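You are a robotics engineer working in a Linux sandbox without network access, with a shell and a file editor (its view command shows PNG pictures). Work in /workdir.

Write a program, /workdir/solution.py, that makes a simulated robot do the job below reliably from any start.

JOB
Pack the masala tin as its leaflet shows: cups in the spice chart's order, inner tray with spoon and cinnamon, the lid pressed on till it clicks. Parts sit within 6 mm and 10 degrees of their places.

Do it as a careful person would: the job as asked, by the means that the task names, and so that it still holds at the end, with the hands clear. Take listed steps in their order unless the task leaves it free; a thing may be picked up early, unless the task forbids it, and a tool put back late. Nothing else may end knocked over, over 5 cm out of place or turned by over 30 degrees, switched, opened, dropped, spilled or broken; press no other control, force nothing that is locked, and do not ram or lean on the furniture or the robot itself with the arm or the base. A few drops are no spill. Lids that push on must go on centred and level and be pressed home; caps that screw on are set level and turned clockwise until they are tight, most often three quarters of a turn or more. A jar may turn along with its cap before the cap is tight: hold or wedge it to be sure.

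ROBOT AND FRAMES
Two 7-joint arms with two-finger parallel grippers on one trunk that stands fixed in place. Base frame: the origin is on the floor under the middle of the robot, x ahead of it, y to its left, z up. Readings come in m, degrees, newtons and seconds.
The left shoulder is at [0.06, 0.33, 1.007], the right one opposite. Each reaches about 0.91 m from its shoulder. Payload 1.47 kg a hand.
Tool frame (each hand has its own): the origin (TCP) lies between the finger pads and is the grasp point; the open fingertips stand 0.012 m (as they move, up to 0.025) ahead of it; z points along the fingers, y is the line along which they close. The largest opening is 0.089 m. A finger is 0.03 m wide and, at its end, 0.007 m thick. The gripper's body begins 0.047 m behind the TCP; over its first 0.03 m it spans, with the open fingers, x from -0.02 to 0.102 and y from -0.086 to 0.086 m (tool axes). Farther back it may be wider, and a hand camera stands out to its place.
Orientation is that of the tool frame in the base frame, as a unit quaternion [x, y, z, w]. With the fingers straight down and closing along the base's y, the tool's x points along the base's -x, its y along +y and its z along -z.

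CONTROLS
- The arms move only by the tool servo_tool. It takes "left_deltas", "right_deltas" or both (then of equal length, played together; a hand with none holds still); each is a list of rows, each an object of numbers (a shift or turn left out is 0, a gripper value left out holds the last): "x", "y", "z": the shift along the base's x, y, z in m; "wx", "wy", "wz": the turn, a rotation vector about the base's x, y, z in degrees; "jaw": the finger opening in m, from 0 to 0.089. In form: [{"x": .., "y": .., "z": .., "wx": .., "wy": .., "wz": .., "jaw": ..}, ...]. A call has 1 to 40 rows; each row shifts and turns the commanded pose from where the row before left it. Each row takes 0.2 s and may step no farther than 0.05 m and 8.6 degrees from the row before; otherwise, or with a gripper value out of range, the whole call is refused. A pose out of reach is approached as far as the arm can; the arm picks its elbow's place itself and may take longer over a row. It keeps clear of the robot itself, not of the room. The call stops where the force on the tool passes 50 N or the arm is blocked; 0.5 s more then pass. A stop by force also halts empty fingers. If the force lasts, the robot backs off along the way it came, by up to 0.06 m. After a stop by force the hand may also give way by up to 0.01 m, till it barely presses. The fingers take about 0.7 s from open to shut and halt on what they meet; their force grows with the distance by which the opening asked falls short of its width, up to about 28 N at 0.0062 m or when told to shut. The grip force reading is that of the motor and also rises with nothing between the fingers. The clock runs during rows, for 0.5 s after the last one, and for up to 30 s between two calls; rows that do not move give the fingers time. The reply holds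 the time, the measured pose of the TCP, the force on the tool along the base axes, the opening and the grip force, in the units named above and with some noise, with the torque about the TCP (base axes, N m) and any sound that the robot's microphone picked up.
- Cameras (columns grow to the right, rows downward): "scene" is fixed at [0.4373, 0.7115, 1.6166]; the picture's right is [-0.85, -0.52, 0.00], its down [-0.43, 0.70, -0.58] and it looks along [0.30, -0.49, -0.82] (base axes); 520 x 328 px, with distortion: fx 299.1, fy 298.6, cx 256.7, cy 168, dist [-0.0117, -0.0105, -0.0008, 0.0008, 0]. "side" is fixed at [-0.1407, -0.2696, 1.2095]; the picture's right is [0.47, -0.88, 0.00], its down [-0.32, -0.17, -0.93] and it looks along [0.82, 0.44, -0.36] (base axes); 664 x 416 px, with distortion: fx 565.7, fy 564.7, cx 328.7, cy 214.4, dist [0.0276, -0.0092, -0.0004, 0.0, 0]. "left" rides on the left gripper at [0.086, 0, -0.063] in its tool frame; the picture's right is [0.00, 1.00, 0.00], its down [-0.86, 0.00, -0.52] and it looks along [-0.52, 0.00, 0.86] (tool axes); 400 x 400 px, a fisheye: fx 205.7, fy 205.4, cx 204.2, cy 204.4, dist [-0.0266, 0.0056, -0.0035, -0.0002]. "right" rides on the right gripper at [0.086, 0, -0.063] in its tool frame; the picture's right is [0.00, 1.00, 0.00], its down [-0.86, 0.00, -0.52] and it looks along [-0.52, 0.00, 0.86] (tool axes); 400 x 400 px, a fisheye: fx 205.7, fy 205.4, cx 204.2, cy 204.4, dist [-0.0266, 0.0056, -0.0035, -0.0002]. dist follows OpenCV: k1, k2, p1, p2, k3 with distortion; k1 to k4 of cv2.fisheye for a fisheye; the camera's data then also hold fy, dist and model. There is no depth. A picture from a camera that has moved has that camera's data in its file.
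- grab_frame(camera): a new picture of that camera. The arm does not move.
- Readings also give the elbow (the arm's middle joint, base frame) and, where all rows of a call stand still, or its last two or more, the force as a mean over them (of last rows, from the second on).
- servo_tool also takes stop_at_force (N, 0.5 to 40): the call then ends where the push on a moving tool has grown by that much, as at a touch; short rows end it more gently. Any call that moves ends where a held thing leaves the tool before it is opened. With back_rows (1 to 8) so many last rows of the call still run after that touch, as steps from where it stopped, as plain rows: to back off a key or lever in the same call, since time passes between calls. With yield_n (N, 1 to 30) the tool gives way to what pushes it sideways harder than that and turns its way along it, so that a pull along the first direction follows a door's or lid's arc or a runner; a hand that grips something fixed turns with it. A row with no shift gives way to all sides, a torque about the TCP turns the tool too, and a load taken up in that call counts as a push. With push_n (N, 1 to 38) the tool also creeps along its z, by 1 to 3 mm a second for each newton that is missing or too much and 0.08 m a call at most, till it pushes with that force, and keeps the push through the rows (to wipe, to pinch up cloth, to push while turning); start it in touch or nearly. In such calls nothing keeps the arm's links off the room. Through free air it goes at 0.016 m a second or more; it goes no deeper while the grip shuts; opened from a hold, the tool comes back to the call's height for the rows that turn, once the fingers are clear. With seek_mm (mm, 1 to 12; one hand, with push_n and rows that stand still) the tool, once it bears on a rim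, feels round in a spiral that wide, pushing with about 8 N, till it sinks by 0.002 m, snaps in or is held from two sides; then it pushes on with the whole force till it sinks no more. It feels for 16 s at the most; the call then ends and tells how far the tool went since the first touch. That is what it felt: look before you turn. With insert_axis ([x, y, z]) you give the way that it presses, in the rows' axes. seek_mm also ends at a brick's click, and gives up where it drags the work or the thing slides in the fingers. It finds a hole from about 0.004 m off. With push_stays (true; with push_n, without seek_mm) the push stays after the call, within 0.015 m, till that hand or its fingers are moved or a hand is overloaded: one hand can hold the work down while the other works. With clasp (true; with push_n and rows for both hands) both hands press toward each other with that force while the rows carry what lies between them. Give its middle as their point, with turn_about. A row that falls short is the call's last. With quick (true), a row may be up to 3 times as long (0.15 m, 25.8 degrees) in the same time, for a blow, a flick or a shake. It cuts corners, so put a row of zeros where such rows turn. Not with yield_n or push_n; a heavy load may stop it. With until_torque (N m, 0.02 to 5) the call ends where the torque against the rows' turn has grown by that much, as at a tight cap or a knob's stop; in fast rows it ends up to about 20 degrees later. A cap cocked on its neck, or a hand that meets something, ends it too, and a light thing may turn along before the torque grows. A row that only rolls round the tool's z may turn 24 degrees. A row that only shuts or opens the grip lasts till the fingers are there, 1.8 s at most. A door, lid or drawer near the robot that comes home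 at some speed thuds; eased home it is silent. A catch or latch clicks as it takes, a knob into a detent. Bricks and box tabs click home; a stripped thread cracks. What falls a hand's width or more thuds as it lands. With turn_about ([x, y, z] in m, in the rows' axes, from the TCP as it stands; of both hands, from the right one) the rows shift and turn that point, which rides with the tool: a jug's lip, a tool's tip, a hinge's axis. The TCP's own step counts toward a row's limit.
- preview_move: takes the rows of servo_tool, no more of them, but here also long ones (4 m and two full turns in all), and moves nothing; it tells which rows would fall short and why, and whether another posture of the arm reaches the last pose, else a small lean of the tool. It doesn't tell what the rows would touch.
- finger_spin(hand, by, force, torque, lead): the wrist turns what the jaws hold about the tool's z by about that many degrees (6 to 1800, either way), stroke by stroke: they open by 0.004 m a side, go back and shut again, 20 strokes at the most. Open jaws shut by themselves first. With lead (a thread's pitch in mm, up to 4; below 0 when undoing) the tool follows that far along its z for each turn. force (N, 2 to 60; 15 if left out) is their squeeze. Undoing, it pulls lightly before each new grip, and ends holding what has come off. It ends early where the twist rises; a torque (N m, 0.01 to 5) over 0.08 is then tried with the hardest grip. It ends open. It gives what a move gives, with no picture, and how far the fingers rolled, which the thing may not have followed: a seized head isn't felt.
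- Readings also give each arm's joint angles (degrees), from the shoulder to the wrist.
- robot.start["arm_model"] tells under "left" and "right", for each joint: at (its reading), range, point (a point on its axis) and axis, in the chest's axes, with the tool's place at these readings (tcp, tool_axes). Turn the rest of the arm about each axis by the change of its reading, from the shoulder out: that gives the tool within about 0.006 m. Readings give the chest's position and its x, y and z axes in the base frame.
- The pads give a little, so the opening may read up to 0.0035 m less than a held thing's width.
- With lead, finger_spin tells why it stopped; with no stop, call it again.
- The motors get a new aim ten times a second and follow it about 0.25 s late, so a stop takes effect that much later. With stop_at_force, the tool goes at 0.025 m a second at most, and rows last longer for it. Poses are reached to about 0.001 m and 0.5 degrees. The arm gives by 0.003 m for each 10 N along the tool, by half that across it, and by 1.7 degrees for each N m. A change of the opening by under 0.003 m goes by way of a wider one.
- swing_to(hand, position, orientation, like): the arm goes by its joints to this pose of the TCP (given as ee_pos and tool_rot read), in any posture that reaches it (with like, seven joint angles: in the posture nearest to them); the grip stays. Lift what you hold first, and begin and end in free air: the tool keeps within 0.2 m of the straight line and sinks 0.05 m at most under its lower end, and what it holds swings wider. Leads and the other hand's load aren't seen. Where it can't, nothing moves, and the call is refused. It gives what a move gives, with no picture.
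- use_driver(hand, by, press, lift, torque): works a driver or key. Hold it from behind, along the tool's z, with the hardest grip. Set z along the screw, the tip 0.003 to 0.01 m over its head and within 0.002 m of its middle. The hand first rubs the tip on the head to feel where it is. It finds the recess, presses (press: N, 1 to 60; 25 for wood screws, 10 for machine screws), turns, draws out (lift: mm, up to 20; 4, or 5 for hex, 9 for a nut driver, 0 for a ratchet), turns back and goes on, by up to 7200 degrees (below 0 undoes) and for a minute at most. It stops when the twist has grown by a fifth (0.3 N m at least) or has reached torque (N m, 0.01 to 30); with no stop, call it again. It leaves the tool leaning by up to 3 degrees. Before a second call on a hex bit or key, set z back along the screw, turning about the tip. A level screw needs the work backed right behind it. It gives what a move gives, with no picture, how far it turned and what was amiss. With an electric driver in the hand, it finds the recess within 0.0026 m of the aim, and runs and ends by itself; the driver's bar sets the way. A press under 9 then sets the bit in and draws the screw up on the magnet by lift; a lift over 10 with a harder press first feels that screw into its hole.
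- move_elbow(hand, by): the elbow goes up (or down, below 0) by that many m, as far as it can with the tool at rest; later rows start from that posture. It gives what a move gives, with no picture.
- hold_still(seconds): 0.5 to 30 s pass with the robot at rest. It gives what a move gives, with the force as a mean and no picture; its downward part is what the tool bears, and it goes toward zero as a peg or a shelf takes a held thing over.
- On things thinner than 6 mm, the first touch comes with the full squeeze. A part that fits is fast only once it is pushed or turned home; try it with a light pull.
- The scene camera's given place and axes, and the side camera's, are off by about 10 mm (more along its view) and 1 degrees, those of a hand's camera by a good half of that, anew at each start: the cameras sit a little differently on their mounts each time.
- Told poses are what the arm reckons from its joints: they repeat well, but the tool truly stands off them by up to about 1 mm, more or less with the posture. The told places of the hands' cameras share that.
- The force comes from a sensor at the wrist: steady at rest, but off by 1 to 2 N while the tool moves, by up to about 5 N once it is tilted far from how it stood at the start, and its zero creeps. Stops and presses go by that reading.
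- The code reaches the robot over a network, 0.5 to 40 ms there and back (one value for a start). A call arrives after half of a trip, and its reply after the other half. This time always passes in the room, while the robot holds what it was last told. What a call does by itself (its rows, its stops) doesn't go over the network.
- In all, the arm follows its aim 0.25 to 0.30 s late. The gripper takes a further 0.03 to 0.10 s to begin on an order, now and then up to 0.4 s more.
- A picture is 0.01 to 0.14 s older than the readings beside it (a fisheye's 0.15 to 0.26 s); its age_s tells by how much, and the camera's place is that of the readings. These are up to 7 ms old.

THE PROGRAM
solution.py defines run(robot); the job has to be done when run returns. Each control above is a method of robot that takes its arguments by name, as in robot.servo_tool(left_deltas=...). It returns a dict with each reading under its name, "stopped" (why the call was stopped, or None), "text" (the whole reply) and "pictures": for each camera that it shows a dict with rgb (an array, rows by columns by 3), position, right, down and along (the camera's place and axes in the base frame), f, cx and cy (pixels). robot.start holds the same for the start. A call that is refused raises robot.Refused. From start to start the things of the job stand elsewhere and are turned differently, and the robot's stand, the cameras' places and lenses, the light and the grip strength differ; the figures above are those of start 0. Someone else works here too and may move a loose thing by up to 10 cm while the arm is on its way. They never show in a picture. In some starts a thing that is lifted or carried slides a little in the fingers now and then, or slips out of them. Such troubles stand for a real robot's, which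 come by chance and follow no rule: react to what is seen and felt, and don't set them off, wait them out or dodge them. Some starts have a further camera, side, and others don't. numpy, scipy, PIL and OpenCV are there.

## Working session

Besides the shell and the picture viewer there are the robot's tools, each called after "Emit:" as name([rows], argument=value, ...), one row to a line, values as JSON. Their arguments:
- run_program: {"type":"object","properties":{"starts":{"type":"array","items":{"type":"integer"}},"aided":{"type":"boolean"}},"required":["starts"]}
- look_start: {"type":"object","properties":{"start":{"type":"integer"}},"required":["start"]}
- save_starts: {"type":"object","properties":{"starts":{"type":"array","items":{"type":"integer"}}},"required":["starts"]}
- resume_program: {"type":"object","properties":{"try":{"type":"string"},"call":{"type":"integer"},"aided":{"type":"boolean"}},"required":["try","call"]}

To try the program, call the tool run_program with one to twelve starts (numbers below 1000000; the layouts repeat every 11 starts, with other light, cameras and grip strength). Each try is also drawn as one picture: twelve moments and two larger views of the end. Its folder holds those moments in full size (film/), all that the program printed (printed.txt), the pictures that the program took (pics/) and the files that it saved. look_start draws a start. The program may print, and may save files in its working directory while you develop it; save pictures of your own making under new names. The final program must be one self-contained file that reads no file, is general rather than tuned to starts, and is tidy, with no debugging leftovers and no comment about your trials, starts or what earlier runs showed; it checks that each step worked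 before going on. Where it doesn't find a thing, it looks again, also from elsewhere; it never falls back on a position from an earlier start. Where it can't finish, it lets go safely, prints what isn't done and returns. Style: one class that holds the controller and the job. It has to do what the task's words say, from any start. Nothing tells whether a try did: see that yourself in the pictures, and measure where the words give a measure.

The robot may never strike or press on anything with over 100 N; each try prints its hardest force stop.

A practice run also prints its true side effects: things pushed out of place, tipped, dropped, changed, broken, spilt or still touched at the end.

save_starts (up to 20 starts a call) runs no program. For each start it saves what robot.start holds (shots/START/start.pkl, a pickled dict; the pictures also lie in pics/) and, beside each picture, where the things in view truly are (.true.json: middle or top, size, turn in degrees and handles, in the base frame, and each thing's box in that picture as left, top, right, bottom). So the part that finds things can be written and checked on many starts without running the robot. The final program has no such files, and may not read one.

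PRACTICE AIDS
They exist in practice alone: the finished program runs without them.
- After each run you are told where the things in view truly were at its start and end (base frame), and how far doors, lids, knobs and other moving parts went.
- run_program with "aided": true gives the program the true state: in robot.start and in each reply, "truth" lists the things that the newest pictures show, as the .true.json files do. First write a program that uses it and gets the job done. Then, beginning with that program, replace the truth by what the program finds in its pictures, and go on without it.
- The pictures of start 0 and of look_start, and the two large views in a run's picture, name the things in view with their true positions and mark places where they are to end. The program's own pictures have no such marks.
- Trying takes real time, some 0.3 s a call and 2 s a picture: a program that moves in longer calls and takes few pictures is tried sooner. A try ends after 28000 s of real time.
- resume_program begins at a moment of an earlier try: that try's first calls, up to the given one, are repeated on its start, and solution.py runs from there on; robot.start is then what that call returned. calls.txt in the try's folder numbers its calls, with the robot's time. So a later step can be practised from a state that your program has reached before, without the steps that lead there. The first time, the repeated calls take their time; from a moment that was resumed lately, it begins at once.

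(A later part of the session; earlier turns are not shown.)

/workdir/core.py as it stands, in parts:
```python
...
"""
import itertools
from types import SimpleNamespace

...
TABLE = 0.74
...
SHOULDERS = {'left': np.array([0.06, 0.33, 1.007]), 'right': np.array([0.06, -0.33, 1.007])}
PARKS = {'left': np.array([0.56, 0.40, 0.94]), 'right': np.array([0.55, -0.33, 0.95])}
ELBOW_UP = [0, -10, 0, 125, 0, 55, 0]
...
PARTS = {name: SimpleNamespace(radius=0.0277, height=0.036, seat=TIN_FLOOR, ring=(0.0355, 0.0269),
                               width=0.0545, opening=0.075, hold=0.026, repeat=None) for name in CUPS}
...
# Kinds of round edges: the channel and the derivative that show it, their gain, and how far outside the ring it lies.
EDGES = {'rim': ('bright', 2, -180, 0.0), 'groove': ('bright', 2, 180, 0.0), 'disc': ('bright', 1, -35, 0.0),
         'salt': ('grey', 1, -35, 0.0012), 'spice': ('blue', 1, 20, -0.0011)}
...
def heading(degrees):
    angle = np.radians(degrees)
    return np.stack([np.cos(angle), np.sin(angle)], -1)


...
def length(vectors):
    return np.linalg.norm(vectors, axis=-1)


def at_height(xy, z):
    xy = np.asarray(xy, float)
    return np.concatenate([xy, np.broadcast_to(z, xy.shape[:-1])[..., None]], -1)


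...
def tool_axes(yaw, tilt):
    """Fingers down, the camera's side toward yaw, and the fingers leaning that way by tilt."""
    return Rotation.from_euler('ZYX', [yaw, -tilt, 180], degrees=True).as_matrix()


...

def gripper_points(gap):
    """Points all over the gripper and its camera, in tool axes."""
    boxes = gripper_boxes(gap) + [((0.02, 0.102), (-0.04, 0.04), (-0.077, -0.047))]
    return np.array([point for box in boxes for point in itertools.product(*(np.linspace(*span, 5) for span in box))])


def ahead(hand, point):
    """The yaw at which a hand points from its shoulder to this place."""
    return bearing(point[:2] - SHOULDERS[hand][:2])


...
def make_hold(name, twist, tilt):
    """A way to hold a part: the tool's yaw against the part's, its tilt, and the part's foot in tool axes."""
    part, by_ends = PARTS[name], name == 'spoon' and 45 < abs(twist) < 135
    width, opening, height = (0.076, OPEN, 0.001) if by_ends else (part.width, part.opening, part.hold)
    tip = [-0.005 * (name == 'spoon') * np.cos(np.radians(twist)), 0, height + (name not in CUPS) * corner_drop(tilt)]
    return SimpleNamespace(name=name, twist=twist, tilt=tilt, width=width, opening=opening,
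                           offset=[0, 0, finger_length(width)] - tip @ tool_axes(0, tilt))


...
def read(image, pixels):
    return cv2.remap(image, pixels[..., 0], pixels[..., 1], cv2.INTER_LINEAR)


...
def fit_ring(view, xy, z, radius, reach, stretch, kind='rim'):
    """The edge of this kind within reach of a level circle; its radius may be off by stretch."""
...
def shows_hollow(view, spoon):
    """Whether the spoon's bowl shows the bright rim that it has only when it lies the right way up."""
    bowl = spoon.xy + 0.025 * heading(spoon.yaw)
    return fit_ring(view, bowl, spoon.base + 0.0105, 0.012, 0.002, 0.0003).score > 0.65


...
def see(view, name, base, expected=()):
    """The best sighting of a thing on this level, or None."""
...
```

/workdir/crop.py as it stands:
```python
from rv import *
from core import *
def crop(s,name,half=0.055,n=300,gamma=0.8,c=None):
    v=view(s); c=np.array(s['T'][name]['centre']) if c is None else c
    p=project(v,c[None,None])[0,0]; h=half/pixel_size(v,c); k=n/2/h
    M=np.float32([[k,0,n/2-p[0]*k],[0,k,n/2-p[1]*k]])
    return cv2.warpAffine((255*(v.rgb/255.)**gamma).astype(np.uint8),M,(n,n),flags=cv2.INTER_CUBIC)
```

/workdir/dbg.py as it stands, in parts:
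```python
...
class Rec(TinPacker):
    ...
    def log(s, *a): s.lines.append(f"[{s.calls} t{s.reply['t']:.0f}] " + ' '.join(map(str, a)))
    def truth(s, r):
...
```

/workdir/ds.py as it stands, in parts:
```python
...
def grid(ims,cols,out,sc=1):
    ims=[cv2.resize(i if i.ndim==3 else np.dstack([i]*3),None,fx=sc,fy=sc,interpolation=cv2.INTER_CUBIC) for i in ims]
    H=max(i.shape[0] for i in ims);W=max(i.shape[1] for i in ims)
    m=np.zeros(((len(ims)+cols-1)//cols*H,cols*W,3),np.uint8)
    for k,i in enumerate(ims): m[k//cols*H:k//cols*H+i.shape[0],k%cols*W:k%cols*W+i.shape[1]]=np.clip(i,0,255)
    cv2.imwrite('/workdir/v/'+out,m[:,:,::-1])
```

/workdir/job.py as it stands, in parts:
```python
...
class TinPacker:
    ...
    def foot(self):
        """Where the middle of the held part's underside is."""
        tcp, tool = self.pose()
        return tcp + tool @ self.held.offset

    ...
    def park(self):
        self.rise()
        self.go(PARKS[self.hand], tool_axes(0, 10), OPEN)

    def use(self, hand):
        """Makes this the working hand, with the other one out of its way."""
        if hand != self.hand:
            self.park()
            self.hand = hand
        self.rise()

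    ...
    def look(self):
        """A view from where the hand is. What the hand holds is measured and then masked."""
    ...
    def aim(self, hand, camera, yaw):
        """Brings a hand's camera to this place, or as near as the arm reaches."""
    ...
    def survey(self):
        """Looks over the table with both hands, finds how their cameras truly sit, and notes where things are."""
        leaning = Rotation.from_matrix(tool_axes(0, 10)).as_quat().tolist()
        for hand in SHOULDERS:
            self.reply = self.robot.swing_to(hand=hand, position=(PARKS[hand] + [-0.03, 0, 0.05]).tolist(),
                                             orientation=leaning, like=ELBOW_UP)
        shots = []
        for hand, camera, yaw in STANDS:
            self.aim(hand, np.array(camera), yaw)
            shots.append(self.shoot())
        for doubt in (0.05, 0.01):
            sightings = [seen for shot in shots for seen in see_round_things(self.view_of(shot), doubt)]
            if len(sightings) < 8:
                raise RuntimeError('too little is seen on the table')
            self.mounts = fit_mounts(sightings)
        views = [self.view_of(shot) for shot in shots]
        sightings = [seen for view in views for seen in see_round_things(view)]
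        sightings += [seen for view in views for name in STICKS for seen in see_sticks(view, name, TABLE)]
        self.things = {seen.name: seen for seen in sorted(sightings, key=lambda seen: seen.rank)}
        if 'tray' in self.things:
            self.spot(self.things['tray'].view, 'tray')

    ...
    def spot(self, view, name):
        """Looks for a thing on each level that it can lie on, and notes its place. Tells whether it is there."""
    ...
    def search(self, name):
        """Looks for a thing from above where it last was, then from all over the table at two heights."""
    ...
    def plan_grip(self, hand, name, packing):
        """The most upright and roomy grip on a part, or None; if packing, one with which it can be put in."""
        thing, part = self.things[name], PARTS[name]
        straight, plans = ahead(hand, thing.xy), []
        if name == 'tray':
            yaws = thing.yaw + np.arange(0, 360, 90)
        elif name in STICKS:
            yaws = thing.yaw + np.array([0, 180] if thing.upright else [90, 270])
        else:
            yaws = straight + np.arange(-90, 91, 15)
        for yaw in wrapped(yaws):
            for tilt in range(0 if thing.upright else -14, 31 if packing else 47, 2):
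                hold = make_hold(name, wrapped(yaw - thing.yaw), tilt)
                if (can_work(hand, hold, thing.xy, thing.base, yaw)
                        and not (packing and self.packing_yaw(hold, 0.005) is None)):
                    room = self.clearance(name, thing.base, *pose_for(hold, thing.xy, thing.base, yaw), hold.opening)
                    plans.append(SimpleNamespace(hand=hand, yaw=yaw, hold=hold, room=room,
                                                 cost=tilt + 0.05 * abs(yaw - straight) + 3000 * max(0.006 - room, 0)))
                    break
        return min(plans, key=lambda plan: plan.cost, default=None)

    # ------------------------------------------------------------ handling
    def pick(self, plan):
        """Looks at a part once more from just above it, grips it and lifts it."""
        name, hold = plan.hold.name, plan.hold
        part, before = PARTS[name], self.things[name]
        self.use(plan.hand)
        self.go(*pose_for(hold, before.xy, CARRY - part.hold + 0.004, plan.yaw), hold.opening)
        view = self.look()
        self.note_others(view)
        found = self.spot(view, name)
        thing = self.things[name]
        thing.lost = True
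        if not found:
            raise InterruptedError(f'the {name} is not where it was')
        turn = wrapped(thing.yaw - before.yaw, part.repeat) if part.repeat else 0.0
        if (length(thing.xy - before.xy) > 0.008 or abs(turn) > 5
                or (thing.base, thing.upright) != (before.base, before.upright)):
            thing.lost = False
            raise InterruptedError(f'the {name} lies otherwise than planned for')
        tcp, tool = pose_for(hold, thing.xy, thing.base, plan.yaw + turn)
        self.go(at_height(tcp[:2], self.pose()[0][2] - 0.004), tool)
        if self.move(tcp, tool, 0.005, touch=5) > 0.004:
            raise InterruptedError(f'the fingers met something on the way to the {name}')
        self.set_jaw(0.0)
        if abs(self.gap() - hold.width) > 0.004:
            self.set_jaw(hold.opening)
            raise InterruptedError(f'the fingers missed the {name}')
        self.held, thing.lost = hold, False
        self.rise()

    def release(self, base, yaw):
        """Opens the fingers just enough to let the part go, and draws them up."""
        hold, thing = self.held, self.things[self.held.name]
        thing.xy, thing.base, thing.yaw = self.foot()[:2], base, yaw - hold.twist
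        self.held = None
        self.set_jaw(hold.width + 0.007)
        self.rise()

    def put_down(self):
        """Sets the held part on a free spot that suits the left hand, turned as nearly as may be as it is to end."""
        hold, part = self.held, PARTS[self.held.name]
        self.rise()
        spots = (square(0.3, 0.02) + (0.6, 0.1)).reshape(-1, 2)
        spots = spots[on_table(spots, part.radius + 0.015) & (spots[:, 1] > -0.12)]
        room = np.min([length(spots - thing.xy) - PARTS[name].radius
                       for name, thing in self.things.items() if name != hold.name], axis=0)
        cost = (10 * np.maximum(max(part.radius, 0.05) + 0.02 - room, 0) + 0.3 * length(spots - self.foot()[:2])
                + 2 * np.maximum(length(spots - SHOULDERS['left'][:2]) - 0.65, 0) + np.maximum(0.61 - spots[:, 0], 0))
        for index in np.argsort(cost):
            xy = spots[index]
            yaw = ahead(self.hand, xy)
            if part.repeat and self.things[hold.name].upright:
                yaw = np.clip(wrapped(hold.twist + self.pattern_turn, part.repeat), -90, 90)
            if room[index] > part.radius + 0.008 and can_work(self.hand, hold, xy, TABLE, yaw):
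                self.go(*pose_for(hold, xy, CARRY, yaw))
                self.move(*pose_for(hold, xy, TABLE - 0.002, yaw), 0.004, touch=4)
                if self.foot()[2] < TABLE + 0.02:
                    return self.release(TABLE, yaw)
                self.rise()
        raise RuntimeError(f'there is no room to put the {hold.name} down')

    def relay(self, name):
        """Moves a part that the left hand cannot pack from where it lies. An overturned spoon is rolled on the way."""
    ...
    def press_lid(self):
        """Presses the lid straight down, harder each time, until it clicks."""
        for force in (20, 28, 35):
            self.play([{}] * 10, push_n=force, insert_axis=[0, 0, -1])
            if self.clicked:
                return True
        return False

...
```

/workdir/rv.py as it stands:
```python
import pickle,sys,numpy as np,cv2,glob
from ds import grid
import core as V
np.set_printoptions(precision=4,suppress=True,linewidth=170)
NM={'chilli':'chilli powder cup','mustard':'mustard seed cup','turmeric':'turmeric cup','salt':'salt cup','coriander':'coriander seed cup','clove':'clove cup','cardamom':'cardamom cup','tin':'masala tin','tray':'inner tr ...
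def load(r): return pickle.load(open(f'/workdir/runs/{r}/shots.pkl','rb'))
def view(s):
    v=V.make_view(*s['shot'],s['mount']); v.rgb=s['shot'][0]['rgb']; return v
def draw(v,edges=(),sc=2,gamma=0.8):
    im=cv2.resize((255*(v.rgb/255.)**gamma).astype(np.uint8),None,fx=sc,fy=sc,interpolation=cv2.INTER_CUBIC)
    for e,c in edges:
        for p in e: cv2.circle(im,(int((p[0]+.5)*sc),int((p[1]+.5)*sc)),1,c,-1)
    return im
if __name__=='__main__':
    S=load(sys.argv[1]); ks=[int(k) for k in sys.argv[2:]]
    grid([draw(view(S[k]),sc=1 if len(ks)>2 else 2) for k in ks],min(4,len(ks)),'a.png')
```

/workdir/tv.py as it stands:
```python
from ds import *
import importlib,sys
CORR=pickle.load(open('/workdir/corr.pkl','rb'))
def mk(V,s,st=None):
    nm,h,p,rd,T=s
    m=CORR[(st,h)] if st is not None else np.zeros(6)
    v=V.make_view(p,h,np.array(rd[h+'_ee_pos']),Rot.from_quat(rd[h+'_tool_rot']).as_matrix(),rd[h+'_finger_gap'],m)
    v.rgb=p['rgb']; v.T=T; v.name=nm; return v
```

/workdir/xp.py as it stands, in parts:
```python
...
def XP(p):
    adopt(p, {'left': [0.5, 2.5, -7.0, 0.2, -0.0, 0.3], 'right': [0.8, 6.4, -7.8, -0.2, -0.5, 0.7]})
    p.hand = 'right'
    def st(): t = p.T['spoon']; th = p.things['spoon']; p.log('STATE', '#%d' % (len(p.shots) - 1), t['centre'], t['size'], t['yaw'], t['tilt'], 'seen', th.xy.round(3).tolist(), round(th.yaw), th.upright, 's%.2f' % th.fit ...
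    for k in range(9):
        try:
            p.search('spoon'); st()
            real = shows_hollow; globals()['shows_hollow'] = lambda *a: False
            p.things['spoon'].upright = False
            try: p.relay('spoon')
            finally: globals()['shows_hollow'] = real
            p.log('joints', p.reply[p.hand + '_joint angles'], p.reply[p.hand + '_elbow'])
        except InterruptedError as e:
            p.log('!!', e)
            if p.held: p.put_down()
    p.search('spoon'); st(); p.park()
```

View /workdir/runs/011_start7/film.png

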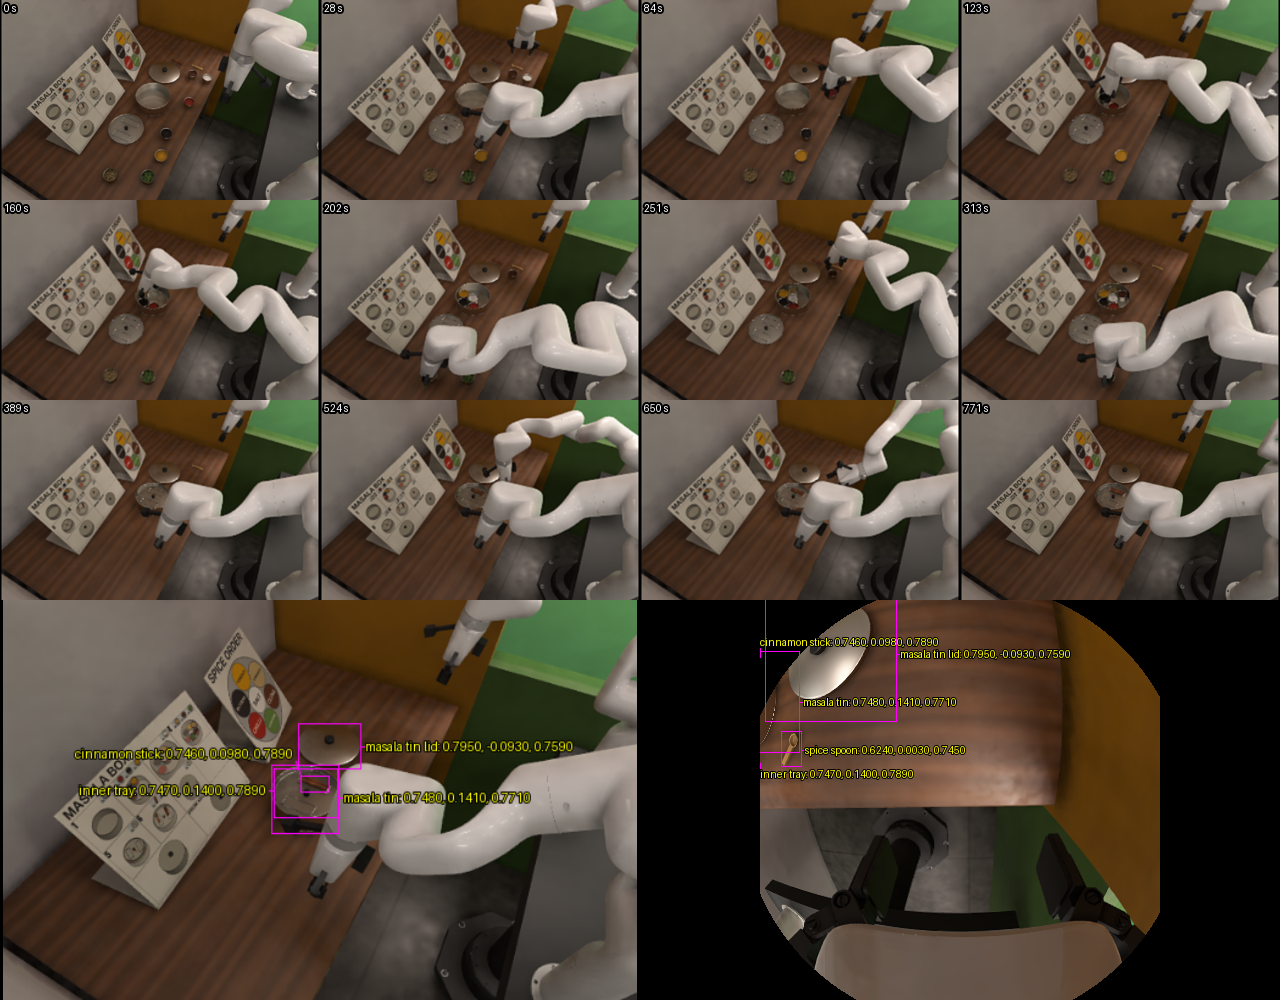

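```bash
cd /workdir && python3 - <<'E'
s=open('job.py').read()
def rep(a,b,n=1):
    global s
    assert s.count(a)==n,(a,s.count(a))
    s=s.replace(a,b)
rep('''                                                 cost=tilt + 0.05 * abs(yaw - straight) + 3000 * max(0.006 - room, 0)))
                    break
''','''                                                 cost=tilt + 0.05 * abs(yaw - straight) + 3000 * max(0.006 - room, 0)))
                    if room > 0.006 or tilt >= 0:
                        break
''')
rep('''        leaning = Rotation.from_matrix(tool_axes(0, 10)).as_quat().tolist()
        for hand in SHOULDERS:
            self.reply = self.robot.swing_to(hand=hand, position=(PARKS[hand] + [-0.03, 0, 0.05]).tolist(),
                                             orientation=leaning, like=ELBOW_UP)
''','''        for hand in SHOULDERS:
            self.straighten(hand)
''')
rep('''    def use(self, hand):''','''    def straighten(self, hand):
        """Swings an arm that is in free air to its usual posture, elbow up."""
        self.reply = self.robot.swing_to(hand=hand, position=(PARKS[hand] + [-0.03, 0, 0.05]).tolist(), like=ELBOW_UP,
                                         orientation=Rotation.from_matrix(tool_axes(0, 10)).as_quat().tolist())

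    def use(self, hand):''')
rep('''        thing = self.things[name]
        if not thing.upright:
            self.held.tilt = 62
        self.put_down()
        thing.lost = not thing.upright
''','''        if self.things[name].upright:
            return self.put_down()
        self.held.tilt = 62
        self.put_down()
        self.things[name].lost = True
        self.park()
        self.straighten(self.hand)
''')
open('job.py','w').write(s)
s=open('core.py').read()
rep("def gripper_points(gap):","@functools.lru_cache\ndef gripper_points(gap):")
rep("import itertools\n","import functools\nimport itertools\n")
open('core.py','w').write(s)
s=open('xp.py').read()
a=s.index("    for k in range(9):")
s=s[:a]+'''    p.search('spoon'); st(); th = p.things['spoon']
    hold = make_hold('spoon', 90, 40)
    p.pick(SimpleNamespace(hand='right', yaw=th.yaw + 90, hold=hold, room=0)) if False else None
    th.upright = False
    p.pick(SimpleNamespace(hand='right', yaw=th.yaw + 90, hold=hold, room=0)); hold.tilt = -10; p.put_down()
    for k in range(5):
        try:
            p.search('spoon'); st()
            if k == 0:
                for d in ((0.05, 0.05), (-0.03, -0.08), (0.08, -0.05)):
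                    p.aim('right', at_height(p.things['spoon'].xy + d, 0.95), 20); p.spot(p.look(), 'spoon'); st()
            if p.T['spoon']['tilt'] < 10 and p.things['spoon'].upright: break
            real = shows_hollow; globals()['shows_hollow'] = lambda *a: False
            p.things['spoon'].upright = False
            try: p.relay('spoon')
            finally: globals()['shows_hollow'] = real
            p.log('joints', p.reply[p.hand + '_joint angles'], p.reply[p.hand + '_elbow'])
        except InterruptedError as e:
            p.log('!!', e)
            if p.held: p.put_down()
    p.park()
'''
open('xp.py','w').write(s)
E
cat core.py job.py dbg.py xp.py > solution.py && python3 -c "import solution"
```

```text
(no output)
```

Emit:
resume_program(try="009_start7", call=222, aided=true)

```text
start 7: the program ran to its end; ended at 533 s after 40 calls; force stops 0; side effects: none; picture: runs/012_start7/film.png
truly, at the start (base frame, m): masala tin middle [0.748, 0.141, 0.771], turned -82.0 degrees; salt cup middle [0.548, -0.15, 0.758], turned -83.0 degrees; turmeric cup middle [0.563, 0.407, 0.758], turned -107.0 degrees; mustard seed cup middle [0.592, 0.297, 0.758], turned -64.0 degrees; chilli powder cup middle [0.571, 0.069, 0.758], turned -86.0 degrees; cardamom cup middle [0.569, 0.513, 0.758], turned -104.0 degrees; clove cup middle [0.637, -0.138, 0.758], turned -73.0 degrees; coriander seed cup middle [0.707, 0.58, 0.758], turned -124.0 degrees; inner tray middle [0.782, 0.35, 0.749], turned -88.0 degrees; spice spoon middle [0.639, -0.234, 0.745], turned -96.0 degrees; cinnamon stick middle [0.771, -0.228, 0.746], turned -100.0 degrees; masala tin lid middle [0.795, -0.093, 0.759], turned -88.0 degrees
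truly, at the end (base frame, m): masala tin middle [0.748, 0.141, 0.771], turned -82.0 degrees; inner tray middle [0.747, 0.14, 0.789], turned -90.0 degrees; spice spoon middle [0.601, -0.011, 0.745], turned -152.0 degrees; cinnamon stick middle [0.746, 0.098, 0.789], turned -90.0 degrees; masala tin lid middle [0.795, -0.093, 0.759], turned -88.0 degrees
```

```bash
cd /workdir && cut -c1-200 runs/012_start7/log.txt | grep -v "SEARCH\|PUTDOWN\|~moved"; cat runs/012_start7/printed.txt
```

```text
[2 t447] STATE #0 [0.588, -0.115, 0.75] [0.026, 0.076, 0.011] -175.0 85 seen [0.587, -0.115] -36 False s0.82
[2 t447] PICK spoon right yaw 54 tilt 40 room 0 OVER [0.587, -0.115]
[10 t465]   stop row 20 (right hand): F was asked; the commanded pose now lie /22  [0.6099, -0.0142, 0.7696] [-0.2, 0.3, 0.5] gap 0.0756 foot 0.7467
[15 t479] STATE #2 [0.611, -0.014, 0.745] [0.026, 0.076, 0.011] 34.0 179 seen [0.611, -0.014] -56 False s0.92
[18 t487] STATE #3 [0.611, -0.014, 0.745] [0.026, 0.076, 0.011] 34.0 179 seen [0.611, -0.014] -56 False s0.90
[20 t491] STATE #4 [0.611, -0.014, 0.745] [0.026, 0.076, 0.011] 34.0 179 seen [0.61, -0.016] -57 False s0.87
[22 t494] STATE #5 [0.611, -0.014, 0.745] [0.026, 0.076, 0.011] 34.0 179 seen [0.611, -0.015] -56 False s0.92
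[22 t494] PICK spoon right yaw 34 tilt -2 room 7 OVER [0.611, -0.015]
[30 t512]   stop row 18 (right hand): F was asked; the commanded pose now lie /22  [0.6077, -0.0078, 0.7631] [-0.4, 0.5, 2.6] gap 0.0756 foot 0.7547
[33 t524] joints [0.2, -10.3, -0.1, 125.3, -0.1, 55.1, 0.1] [0.0591, -0.3302, 1.305]
[36 t528] STATE #7 [0.601, -0.011, 0.745] [0.026, 0.076, 0.011] -152.0 0 seen [0.602, -0.011] -62 True s0.89
[37 t533] END cpu 16
```

```bash
cd /workdir && python3 - <<'E'
from crop import *
ims=[]
for r,ks in(('012_start7',range(8)),('009_start7',(51,52,54))):
    S=load(r)
    for k in ks:
        s=S[k]; v=view(s); t=s['T']['spoon']; base=TABLE if t['centre'][2]<0.77 else 0.783
        f=see(v,'spoon',base); bowl=f.xy+0.025*heading(f.yaw)
        print(r,k,t['tilt'],[round(fit_ring(v,bowl,base+z,R,0.002,0.0003,kind).score,2) for kind,R,z in(('groove',.009,.008),('rim',.012,.0105))], round(fit_ring(v,bowl,base+.0105,.012,0.002,0.0003).radius,4))
        ims.append(crop(s,'spoon',n=200))
grid(ims,6,'a.png')
E
cat > xp.py <<'E'
def adopt(p, mounts):
    p.mounts = {h: np.array(m) / ([1e3] * 3 + [57.3] * 3) for h, m in mounts.items()}
    for cam in ('scene', 'side'):
        try: p.truth(p.real.grab_frame(camera=cam))
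        except Exception: pass
    tin = np.array(p.T['tin']['centre'][:2])
    for n, t in p.T.items():
        xy = np.array(t['centre'][:2]); ins = n != 'tin' and length(xy - tin) < 0.08
        p.things[n] = SimpleNamespace(name=n, xy=xy, base=PARTS[n].seat if ins else TABLE, yaw=t['yaw'] + 90, upright=True, lost=False, rank=1, fit=SimpleNamespace(score=0))
def XP(p):
    adopt(p, {'left': [4.7, 0.5, -9.5, 0.2, 0.2, -0.1], 'right': [2.9, 2.1, -9.1, 0.9, 0.4, -0.1]})
    p.held = make_hold('lid', 0, 28); print(p.reply['left_ee_pos'], p.foot())
    print(p.press_lid(), p.reply['text'], p.foot())
    p.release(0.792, 0); p.park()
E
cat core.py job.py dbg.py xp.py > solution.py
```

```text
012_start7 0 85 [np.float64(0.43), np.float64(0.04)] 0.0119
012_start7 1 85 [np.float64(0.32), np.float64(0.07)] 0.0126
012_start7 2 179 [np.float64(0.69), np.float64(0.21)] 0.0131
012_start7 3 179 [np.float64(0.72), np.float64(0.28)] 0.0118
012_start7 4 179 [np.float64(0.58), np.float64(0.12)] 0.0107
012_start7 5 179 [np.float64(0.55), np.float64(-0.03)] 0.0131
012_start7 6 179 [np.float64(0.66), np.float64(0.1)] 0.0128
012_start7 7 0 [np.float64(0.94), np.float64(0.98)] 0.0122
009_start7 51 85 [np.float64(0.15), np.float64(0.49)] 0.0117
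009_start7 52 85 [np.float64(0.25), np.float64(0.06)] 0.012
009_start7 54 85 [np.float64(0.42), np.float64(0.39)] 0.0117
```

View /workdir/v/a.png

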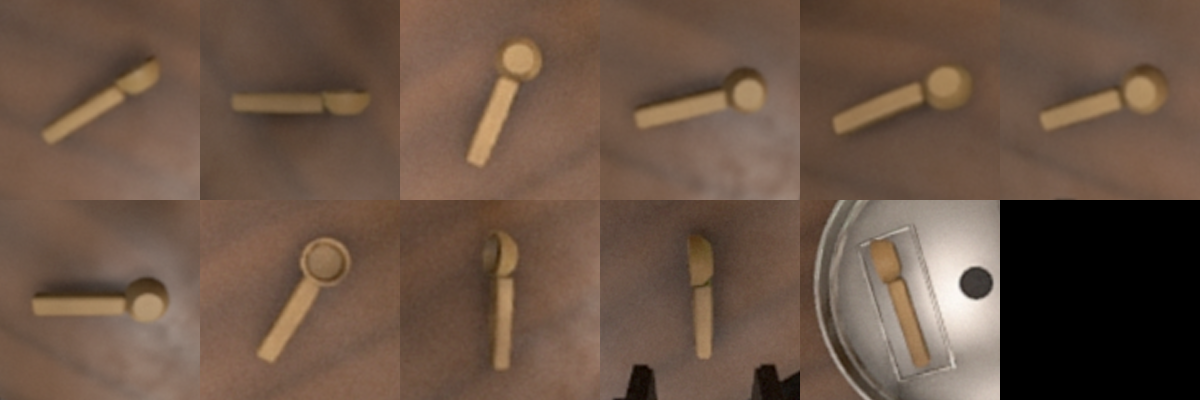

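Emit:
resume_program(try="009_start4", call=249, aided=true)

```text
start 4: the program ran to its end; ended at 522 s after 8 calls; force stops 0; side effects: none; picture: runs/013_start4/film.png
truly, at the start (base frame, m): masala tin middle [0.688, 0.145, 0.771], turned -77.0 degrees; salt cup middle [0.594, -0.14, 0.758], turned -69.0 degrees; turmeric cup middle [0.577, 0.39, 0.758], turned -91.0 degrees; mustard seed cup middle [0.562, 0.307, 0.758], turned -90.0 degrees; chilli powder cup middle [0.574, -0.035, 0.758], turned -77.0 degrees; cardamom cup middle [0.558, 0.501, 0.758], turned -112.0 degrees; clove cup middle [0.6, -0.269, 0.758], turned -68.0 degrees; coriander seed cup middle [0.655, 0.562, 0.758], turned -111.0 degrees; inner tray middle [0.755, 0.377, 0.749], turned -91.0 degrees; spice spoon middle [0.73, -0.23, 0.745], turned -92.0 degrees; cinnamon stick middle [0.757, -0.316, 0.746], turned -101.0 degrees; masala tin lid middle [0.761, -0.091, 0.759], turned -88.0 degrees
truly, at the end (base frame, m): masala tin middle [0.689, 0.144, 0.771], turned -77.0 degrees; salt cup middle [0.689, 0.146, 0.762], turned -49.0 degrees; turmeric cup middle [0.748, 0.145, 0.762], turned -102.0 degrees; mustard seed cup middle [0.716, 0.195, 0.762], turned -51.0 degrees; chilli powder cup middle [0.658, 0.195, 0.762], turned -100.0 degrees; cardamom cup middle [0.63, 0.145, 0.762], turned -133.0 degrees; clove cup middle [0.659, 0.093, 0.762], turned 56.0 degrees; coriander seed cup middle [0.717, 0.094, 0.762], turned 166.0 degrees; inner tray middle [0.691, 0.144, 0.789], turned -89.0 degrees; spice spoon middle [0.69, 0.186, 0.788], turned -89.0 degrees; cinnamon stick middle [0.688, 0.102, 0.789], turned -88.0 degrees; masala tin lid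 middle [0.689, 0.144, 0.81], turned -74.0 degrees
[0.6768, 0.1483, 0.8428] [0.7 0.1 0.8]
True t: 513.3
left_ee_pos: [0.6781, 0.1477, 0.8394]
left_tool_rot: [0.957, -0.138, 0.251, 0.035]
left_force: [-7.7, 0.8, 17.2]
left_mean force: [-7.85, 0.34, 14.79]
left_wrist_torque: [0.23, -0.17, 0.09]
left_finger_gap: 0.0296
left_gripper_force: 27.4
left_joint angles: [8.4, 28.8, 7.2, 113.2, -14.3, 9.1, 11.0]
left_elbow: [0.2439, 0.2961, 1.239]
right_ee_pos: [0.5492, -0.3303, 0.9503]
right_tool_rot: [0.996, 0.001, 0.088, 0.002]
right_force: [0.2, 0.0, 0.2]
right_mean force: [0.2, -0.06, 0.15]
right_wrist_torque: [0.01, 0.04, 0.0]
right_finger_gap: 0.0888
right_gripper_force: 0.0
right_joint angles: [-1.1, -2.0, 1.2, 125.1, -0.2, 46.8, 0.1]
right_elbow: [0.1019, -0.3299, 1.3022]
left joints allow a turn about the tool's z of: [220.0, -220.0]
chest position: [-0.0005, 0.0002, 1.007]
chest axes: [[1.0, 0.0, 0.0006], [0.0, 1.0, 0.0], [-0.0006, 0.0, 1.0]]
heard: snap [0.7 0.1 0.8]
```

```bash
cd /workdir && cut -c1-200 runs/013_start4/log.txt; cat runs/013_start4/printed.txt
```

```text
[1 t511]   stop None /10 ['heard: snap'] [0.6781, 0.1477, 0.8394] [-7.7, 0.8, 17.2] gap 0.0296 foot 0.7892
[6 t522] END cpu 1
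[0.6768, 0.1483, 0.8428] [0.7 0.1 0.8]
True t: 513.3
left_ee_pos: [0.6781, 0.1477, 0.8394]
left_tool_rot: [0.957, -0.138, 0.251, 0.035]
left_force: [-7.7, 0.8, 17.2]
left_mean force: [-7.85, 0.34, 14.79]
left_wrist_torque: [0.23, -0.17, 0.09]
left_finger_gap: 0.0296
left_gripper_force: 27.4
left_joint angles: [8.4, 28.8, 7.2, 113.2, -14.3, 9.1, 11.0]
left_elbow: [0.2439, 0.2961, 1.239]
right_ee_pos: [0.5492, -0.3303, 0.9503]
right_tool_rot: [0.996, 0.001, 0.088, 0.002]
right_force: [0.2, 0.0, 0.2]
right_mean force: [0.2, -0.06, 0.15]
right_wrist_torque: [0.01, 0.04, 0.0]
right_finger_gap: 0.0888
right_gripper_force: 0.0
right_joint angles: [-1.1, -2.0, 1.2, 125.1, -0.2, 46.8, 0.1]
right_elbow: [0.1019, -0.3299, 1.3022]
left joints allow a turn about the tool's z of: [220.0, -220.0]
chest position: [-0.0005, 0.0002, 1.007]
chest axes: [[1.0, 0.0, 0.0006], [0.0, 1.0, 0.0], [-0.0006, 0.0, 1.0]]
heard: snap [0.7 0.1 0.8]
```

```bash
cd /workdir && python3 - <<'E'
from crop import *
ims=[]
for r in('008_start2','009_start1','009_start4','009_start6','009_start7'):
    S=load(r)
    for k,s in enumerate(S):
        if 'spoon' not in s['T']: continue
        t=s['T']['spoon']
        if t['centre'][2]<0.77 or s['held'] : continue
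        v=view(s); base=0.783
        f=see(v,'spoon',base)
        if not f: continue
        bowl=f.xy+0.025*heading(f.yaw); v.y=np.minimum(v.bright,v.bright-0)+v.colour@np.float32([0,-0.3,1.5]); EDGES['y']=('y',2,-180,0)
        print(r,k,t['tilt'],[round(fit_ring(v,bowl,base+z,R,0.002,0.0003,kind).score,2) for kind,R,z in(('groove',.009,.008),('rim',.012,.0105),('y',.012,.0105))])
        ims.append(crop(s,'spoon',n=250))
grid(ims,6,'a.png')
E
cat t6.py
```

```text
009_start1 54 0 [np.float64(0.91), np.float64(0.72), np.float64(0.69)]
009_start4 50 0 [np.float64(0.79), np.float64(0.75), np.float64(0.81)]
009_start6 54 0 [np.float64(0.95), np.float64(0.8), np.float64(0.69)]
009_start7 54 85 [np.float64(0.42), np.float64(0.39), np.float64(0.24)]
from tv import *; import core as V,time
NM={'chilli':'chilli powder cup','mustard':'mustard seed cup','turmeric':'turmeric cup','salt':'salt cup','coriander':'coriander seed cup','clove':'clove cup','cardamom':'cardamom cup','tin':'masala tin','tray':'inner tray','lid':'masala tin lid','spoon':'spice spoon','cinnamon':'cinnamon stick'}
from kin import tool
print(np.abs(V.tool_axes(30,20)-tool(30,20)).max())
for st in(0,2,5,7,8,14):
    S=shots(st); T={}; t0=time.time()
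    for s in S: T.update(s[4])
    def mkv(s,m): nm,h,p,rd,_=s; return V.make_view(p,h,np.array(rd[h+'_ee_pos']),Rot.from_quat(rd[h+'_tool_rot']).as_matrix(),rd[h+'_finger_gap'],m[h])
    m={'left':np.zeros(6),'right':np.zeros(6)}; ks=[0,1,2,3,4,10,11,12,13]
    for doubt in(0.05,0):
        ss=[x for k in ks for x in V.see_round_things(mkv(S[k],m),doubt)]; m=V.fit_mounts(ss)
        print(st,len(ss),'bad',[(x.name,round(x.fit.score,2),x.xy.round(3).tolist()) for x in ss if np.linalg.norm(x.xy-T[NM[x.name]]['centre'][:2])>(0.025 if doubt else 0.005)])
    t1=time.time(); out=[]
    for k,n in((5,'turmeric'),(6,'coriander'),(7,'mustard'),(8,'tray'),(9,'tin'),(14,'clove'),(15,'cinnamon'),(16,'spoon'),(17,'lid'),(10,'cinnamon'),(10,'spoon')):
        x=V.see(mkv(S[k],m),n,0.74); out.append(n[:4]+(' None' if x is None else ' %.1f,%.1f s%.2f'%(*((x.xy-T[NM[n]]['centre'][:2])*1e3),x.fit.score)))
    print('  ',' | '.join(out),'t %.1f %.1f'%(t1-t0,time.time()-t1))
    f=[(k,x.name,round(x.fit.score,2)) for k in range(10) for n in V.STICKS for x in V.see_stick(mkv(S[k],m),n,0.74) if np.linalg.norm(x.xy-T[NM[n]]['centre'][:2])>0.008]; print('   false sticks',f)
```

View /workdir/v/a.png

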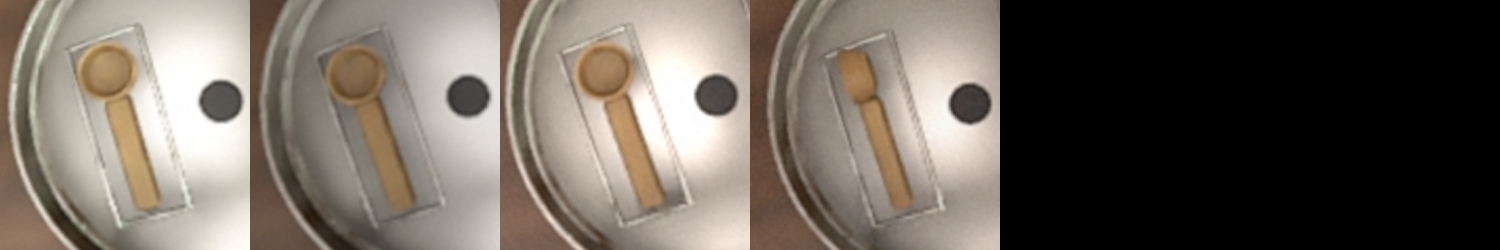

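```bash
cd /workdir && python3 - <<'E'
def rep(a,b,n=1):
    global s
    assert s.count(a)==n,(a,s.count(a))
    s=s.replace(a,b)
s=open('core.py').read()
rep("'groove': ('bright', 2, 180, 0.0), ","")
rep("0.002, 0.0003).score > 0.65","0.002, 0.0003).score > 0.56")
open('core.py','w').write(s)
s=open('job.py').read()
rep('''        straight, plans = ahead(hand, thing.xy), []
''','''        straight, by_ends, plans = ahead(hand, thing.xy), not thing.upright and thing.base == TABLE, []
''')
rep("np.array([0, 180] if thing.upright else [90, 270])","np.array([0, 180]) + 90 * by_ends")
rep("range(0 if thing.upright else -14,","range(-14 * by_ends,")
rep('''        if self.things[name].upright:
            return self.put_down()
''','''        if not self.held.by_ends:
            return self.put_down()
''')
rep("if part.repeat and self.things[hold.name].upright:","if part.repeat and not hold.by_ends:")
open('job.py','w').write(s)
s=open('core.py').read()
rep("tilt=tilt, width=width, opening=opening,","tilt=tilt, by_ends=by_ends, width=width, opening=opening,")
open('core.py','w').write(s)
E
sed -i 's/V.see_stick(/V.see_sticks(/' t6.py; OMP_NUM_THREADS=1 python3 t6.py 2>&1 | cut -c1-330; cat core.py job.py dbg.py > solution.py
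```

```text
2.220446049250313e-16
0 37 bad []
0 36 bad []
   turm -2.1,0.3 s0.98 | cori -2.1,0.4 s0.98 | must -1.3,0.4 s1.00 | tray -2.3,0.8 s0.96 | tin -1.7,0.8 s0.96 | clov -1.5,0.3 s0.99 | cinn -0.1,-0.2 s0.89 | spoo -1.0,-0.9 s0.89 | lid -1.2,-0.1 s0.86 | cinn 0.2,0.1 s0.92 | spoo -0.3,-0.2 s0.84 t 6.4 2.4
   false sticks []
2 35 bad []
2 35 bad []
   turm -0.0,0.3 s0.97 | cori -0.4,0.1 s0.98 | must 0.9,-0.1 s1.00 | tray -0.6,-0.0 s0.96 | tin -0.7,0.6 s0.93 | clov -1.7,-0.6 s0.99 | cinn 0.4,-0.1 s0.86 | spoo -0.3,-0.7 s0.90 | lid -0.4,-0.4 s0.85 | cinn 0.2,0.4 s0.92 | spoo -0.9,0.5 s0.86 t 5.7 2.5
   false sticks []
5 34 bad []
5 33 bad []
   turm -1.0,-1.8 s0.99 | cori -1.0,-1.8 s0.99 | must -1.7,-1.7 s1.00 | tray -0.9,-1.7 s0.98 | tin -1.7,-1.5 s0.99 | clov 0.1,-0.9 s0.99 | cinn 0.3,-0.6 s0.88 | spoo 0.6,-1.4 s0.87 | lid -0.1,-0.8 s0.82 | cinn 0.7,-0.3 s0.92 | spoo 0.9,-1.6 s0.82 t 5.4 2.3
   false sticks []
7 36 bad [('tray', np.float64(0.87), [0.788, -0.102])]
7 38 bad []
   turm -0.3,-0.4 s0.99 | cori 0.2,-0.4 s1.00 | must 0.0,-0.2 s1.00 | tray -0.2,-0.4 s0.97 | tin -1.0,-0.1 s0.97 | clov -0.7,-1.0 s0.98 | cinn 1.0,-0.2 s0.86 | spoo -0.8,-0.8 s0.88 | lid 0.5,-0.2 s0.82 | cinn 0.6,-0.4 s0.91 | spoo 0.1,-0.2 s0.87 t 5.5 2.4
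   false sticks []
8 39 bad [('mustard', np.float64(0.66), [0.547, 0.098])]
8 38 bad []
   turm -0.3,-0.2 s0.99 | cori -0.0,-0.6 s1.00 | must -0.1,0.1 s1.00 | tray -0.2,0.2 s0.99 | tin -0.2,-0.5 s0.99 | clov 0.2,1.0 s0.99 | cinn 1.4,-0.0 s0.82 | spoo 0.6,0.4 s0.85 | lid 0.7,0.7 s0.80 | cinn 1.0,0.1 s0.89 | spoo 1.4,0.4 s0.82 t 5.4 2.1
   false sticks []
14 38 bad []
14 39 bad []
   turm -0.8,0.5 s0.99 | cori -0.6,1.2 s1.00 | must 0.0,0.8 s1.00 | tray -1.0,0.4 s0.99 | tin -1.0,0.5 s1.00 | clov 0.1,-1.2 s0.94 | cinn 0.9,-1.7 s0.87 | spoo 0.4,-1.9 s0.90 | lid 0.9,-0.2 s0.78 | cinn 0.7,-1.4 s0.89 | spoo 2.6,-0.8 s0.82 t 5.5 2.1
   false sticks []
```

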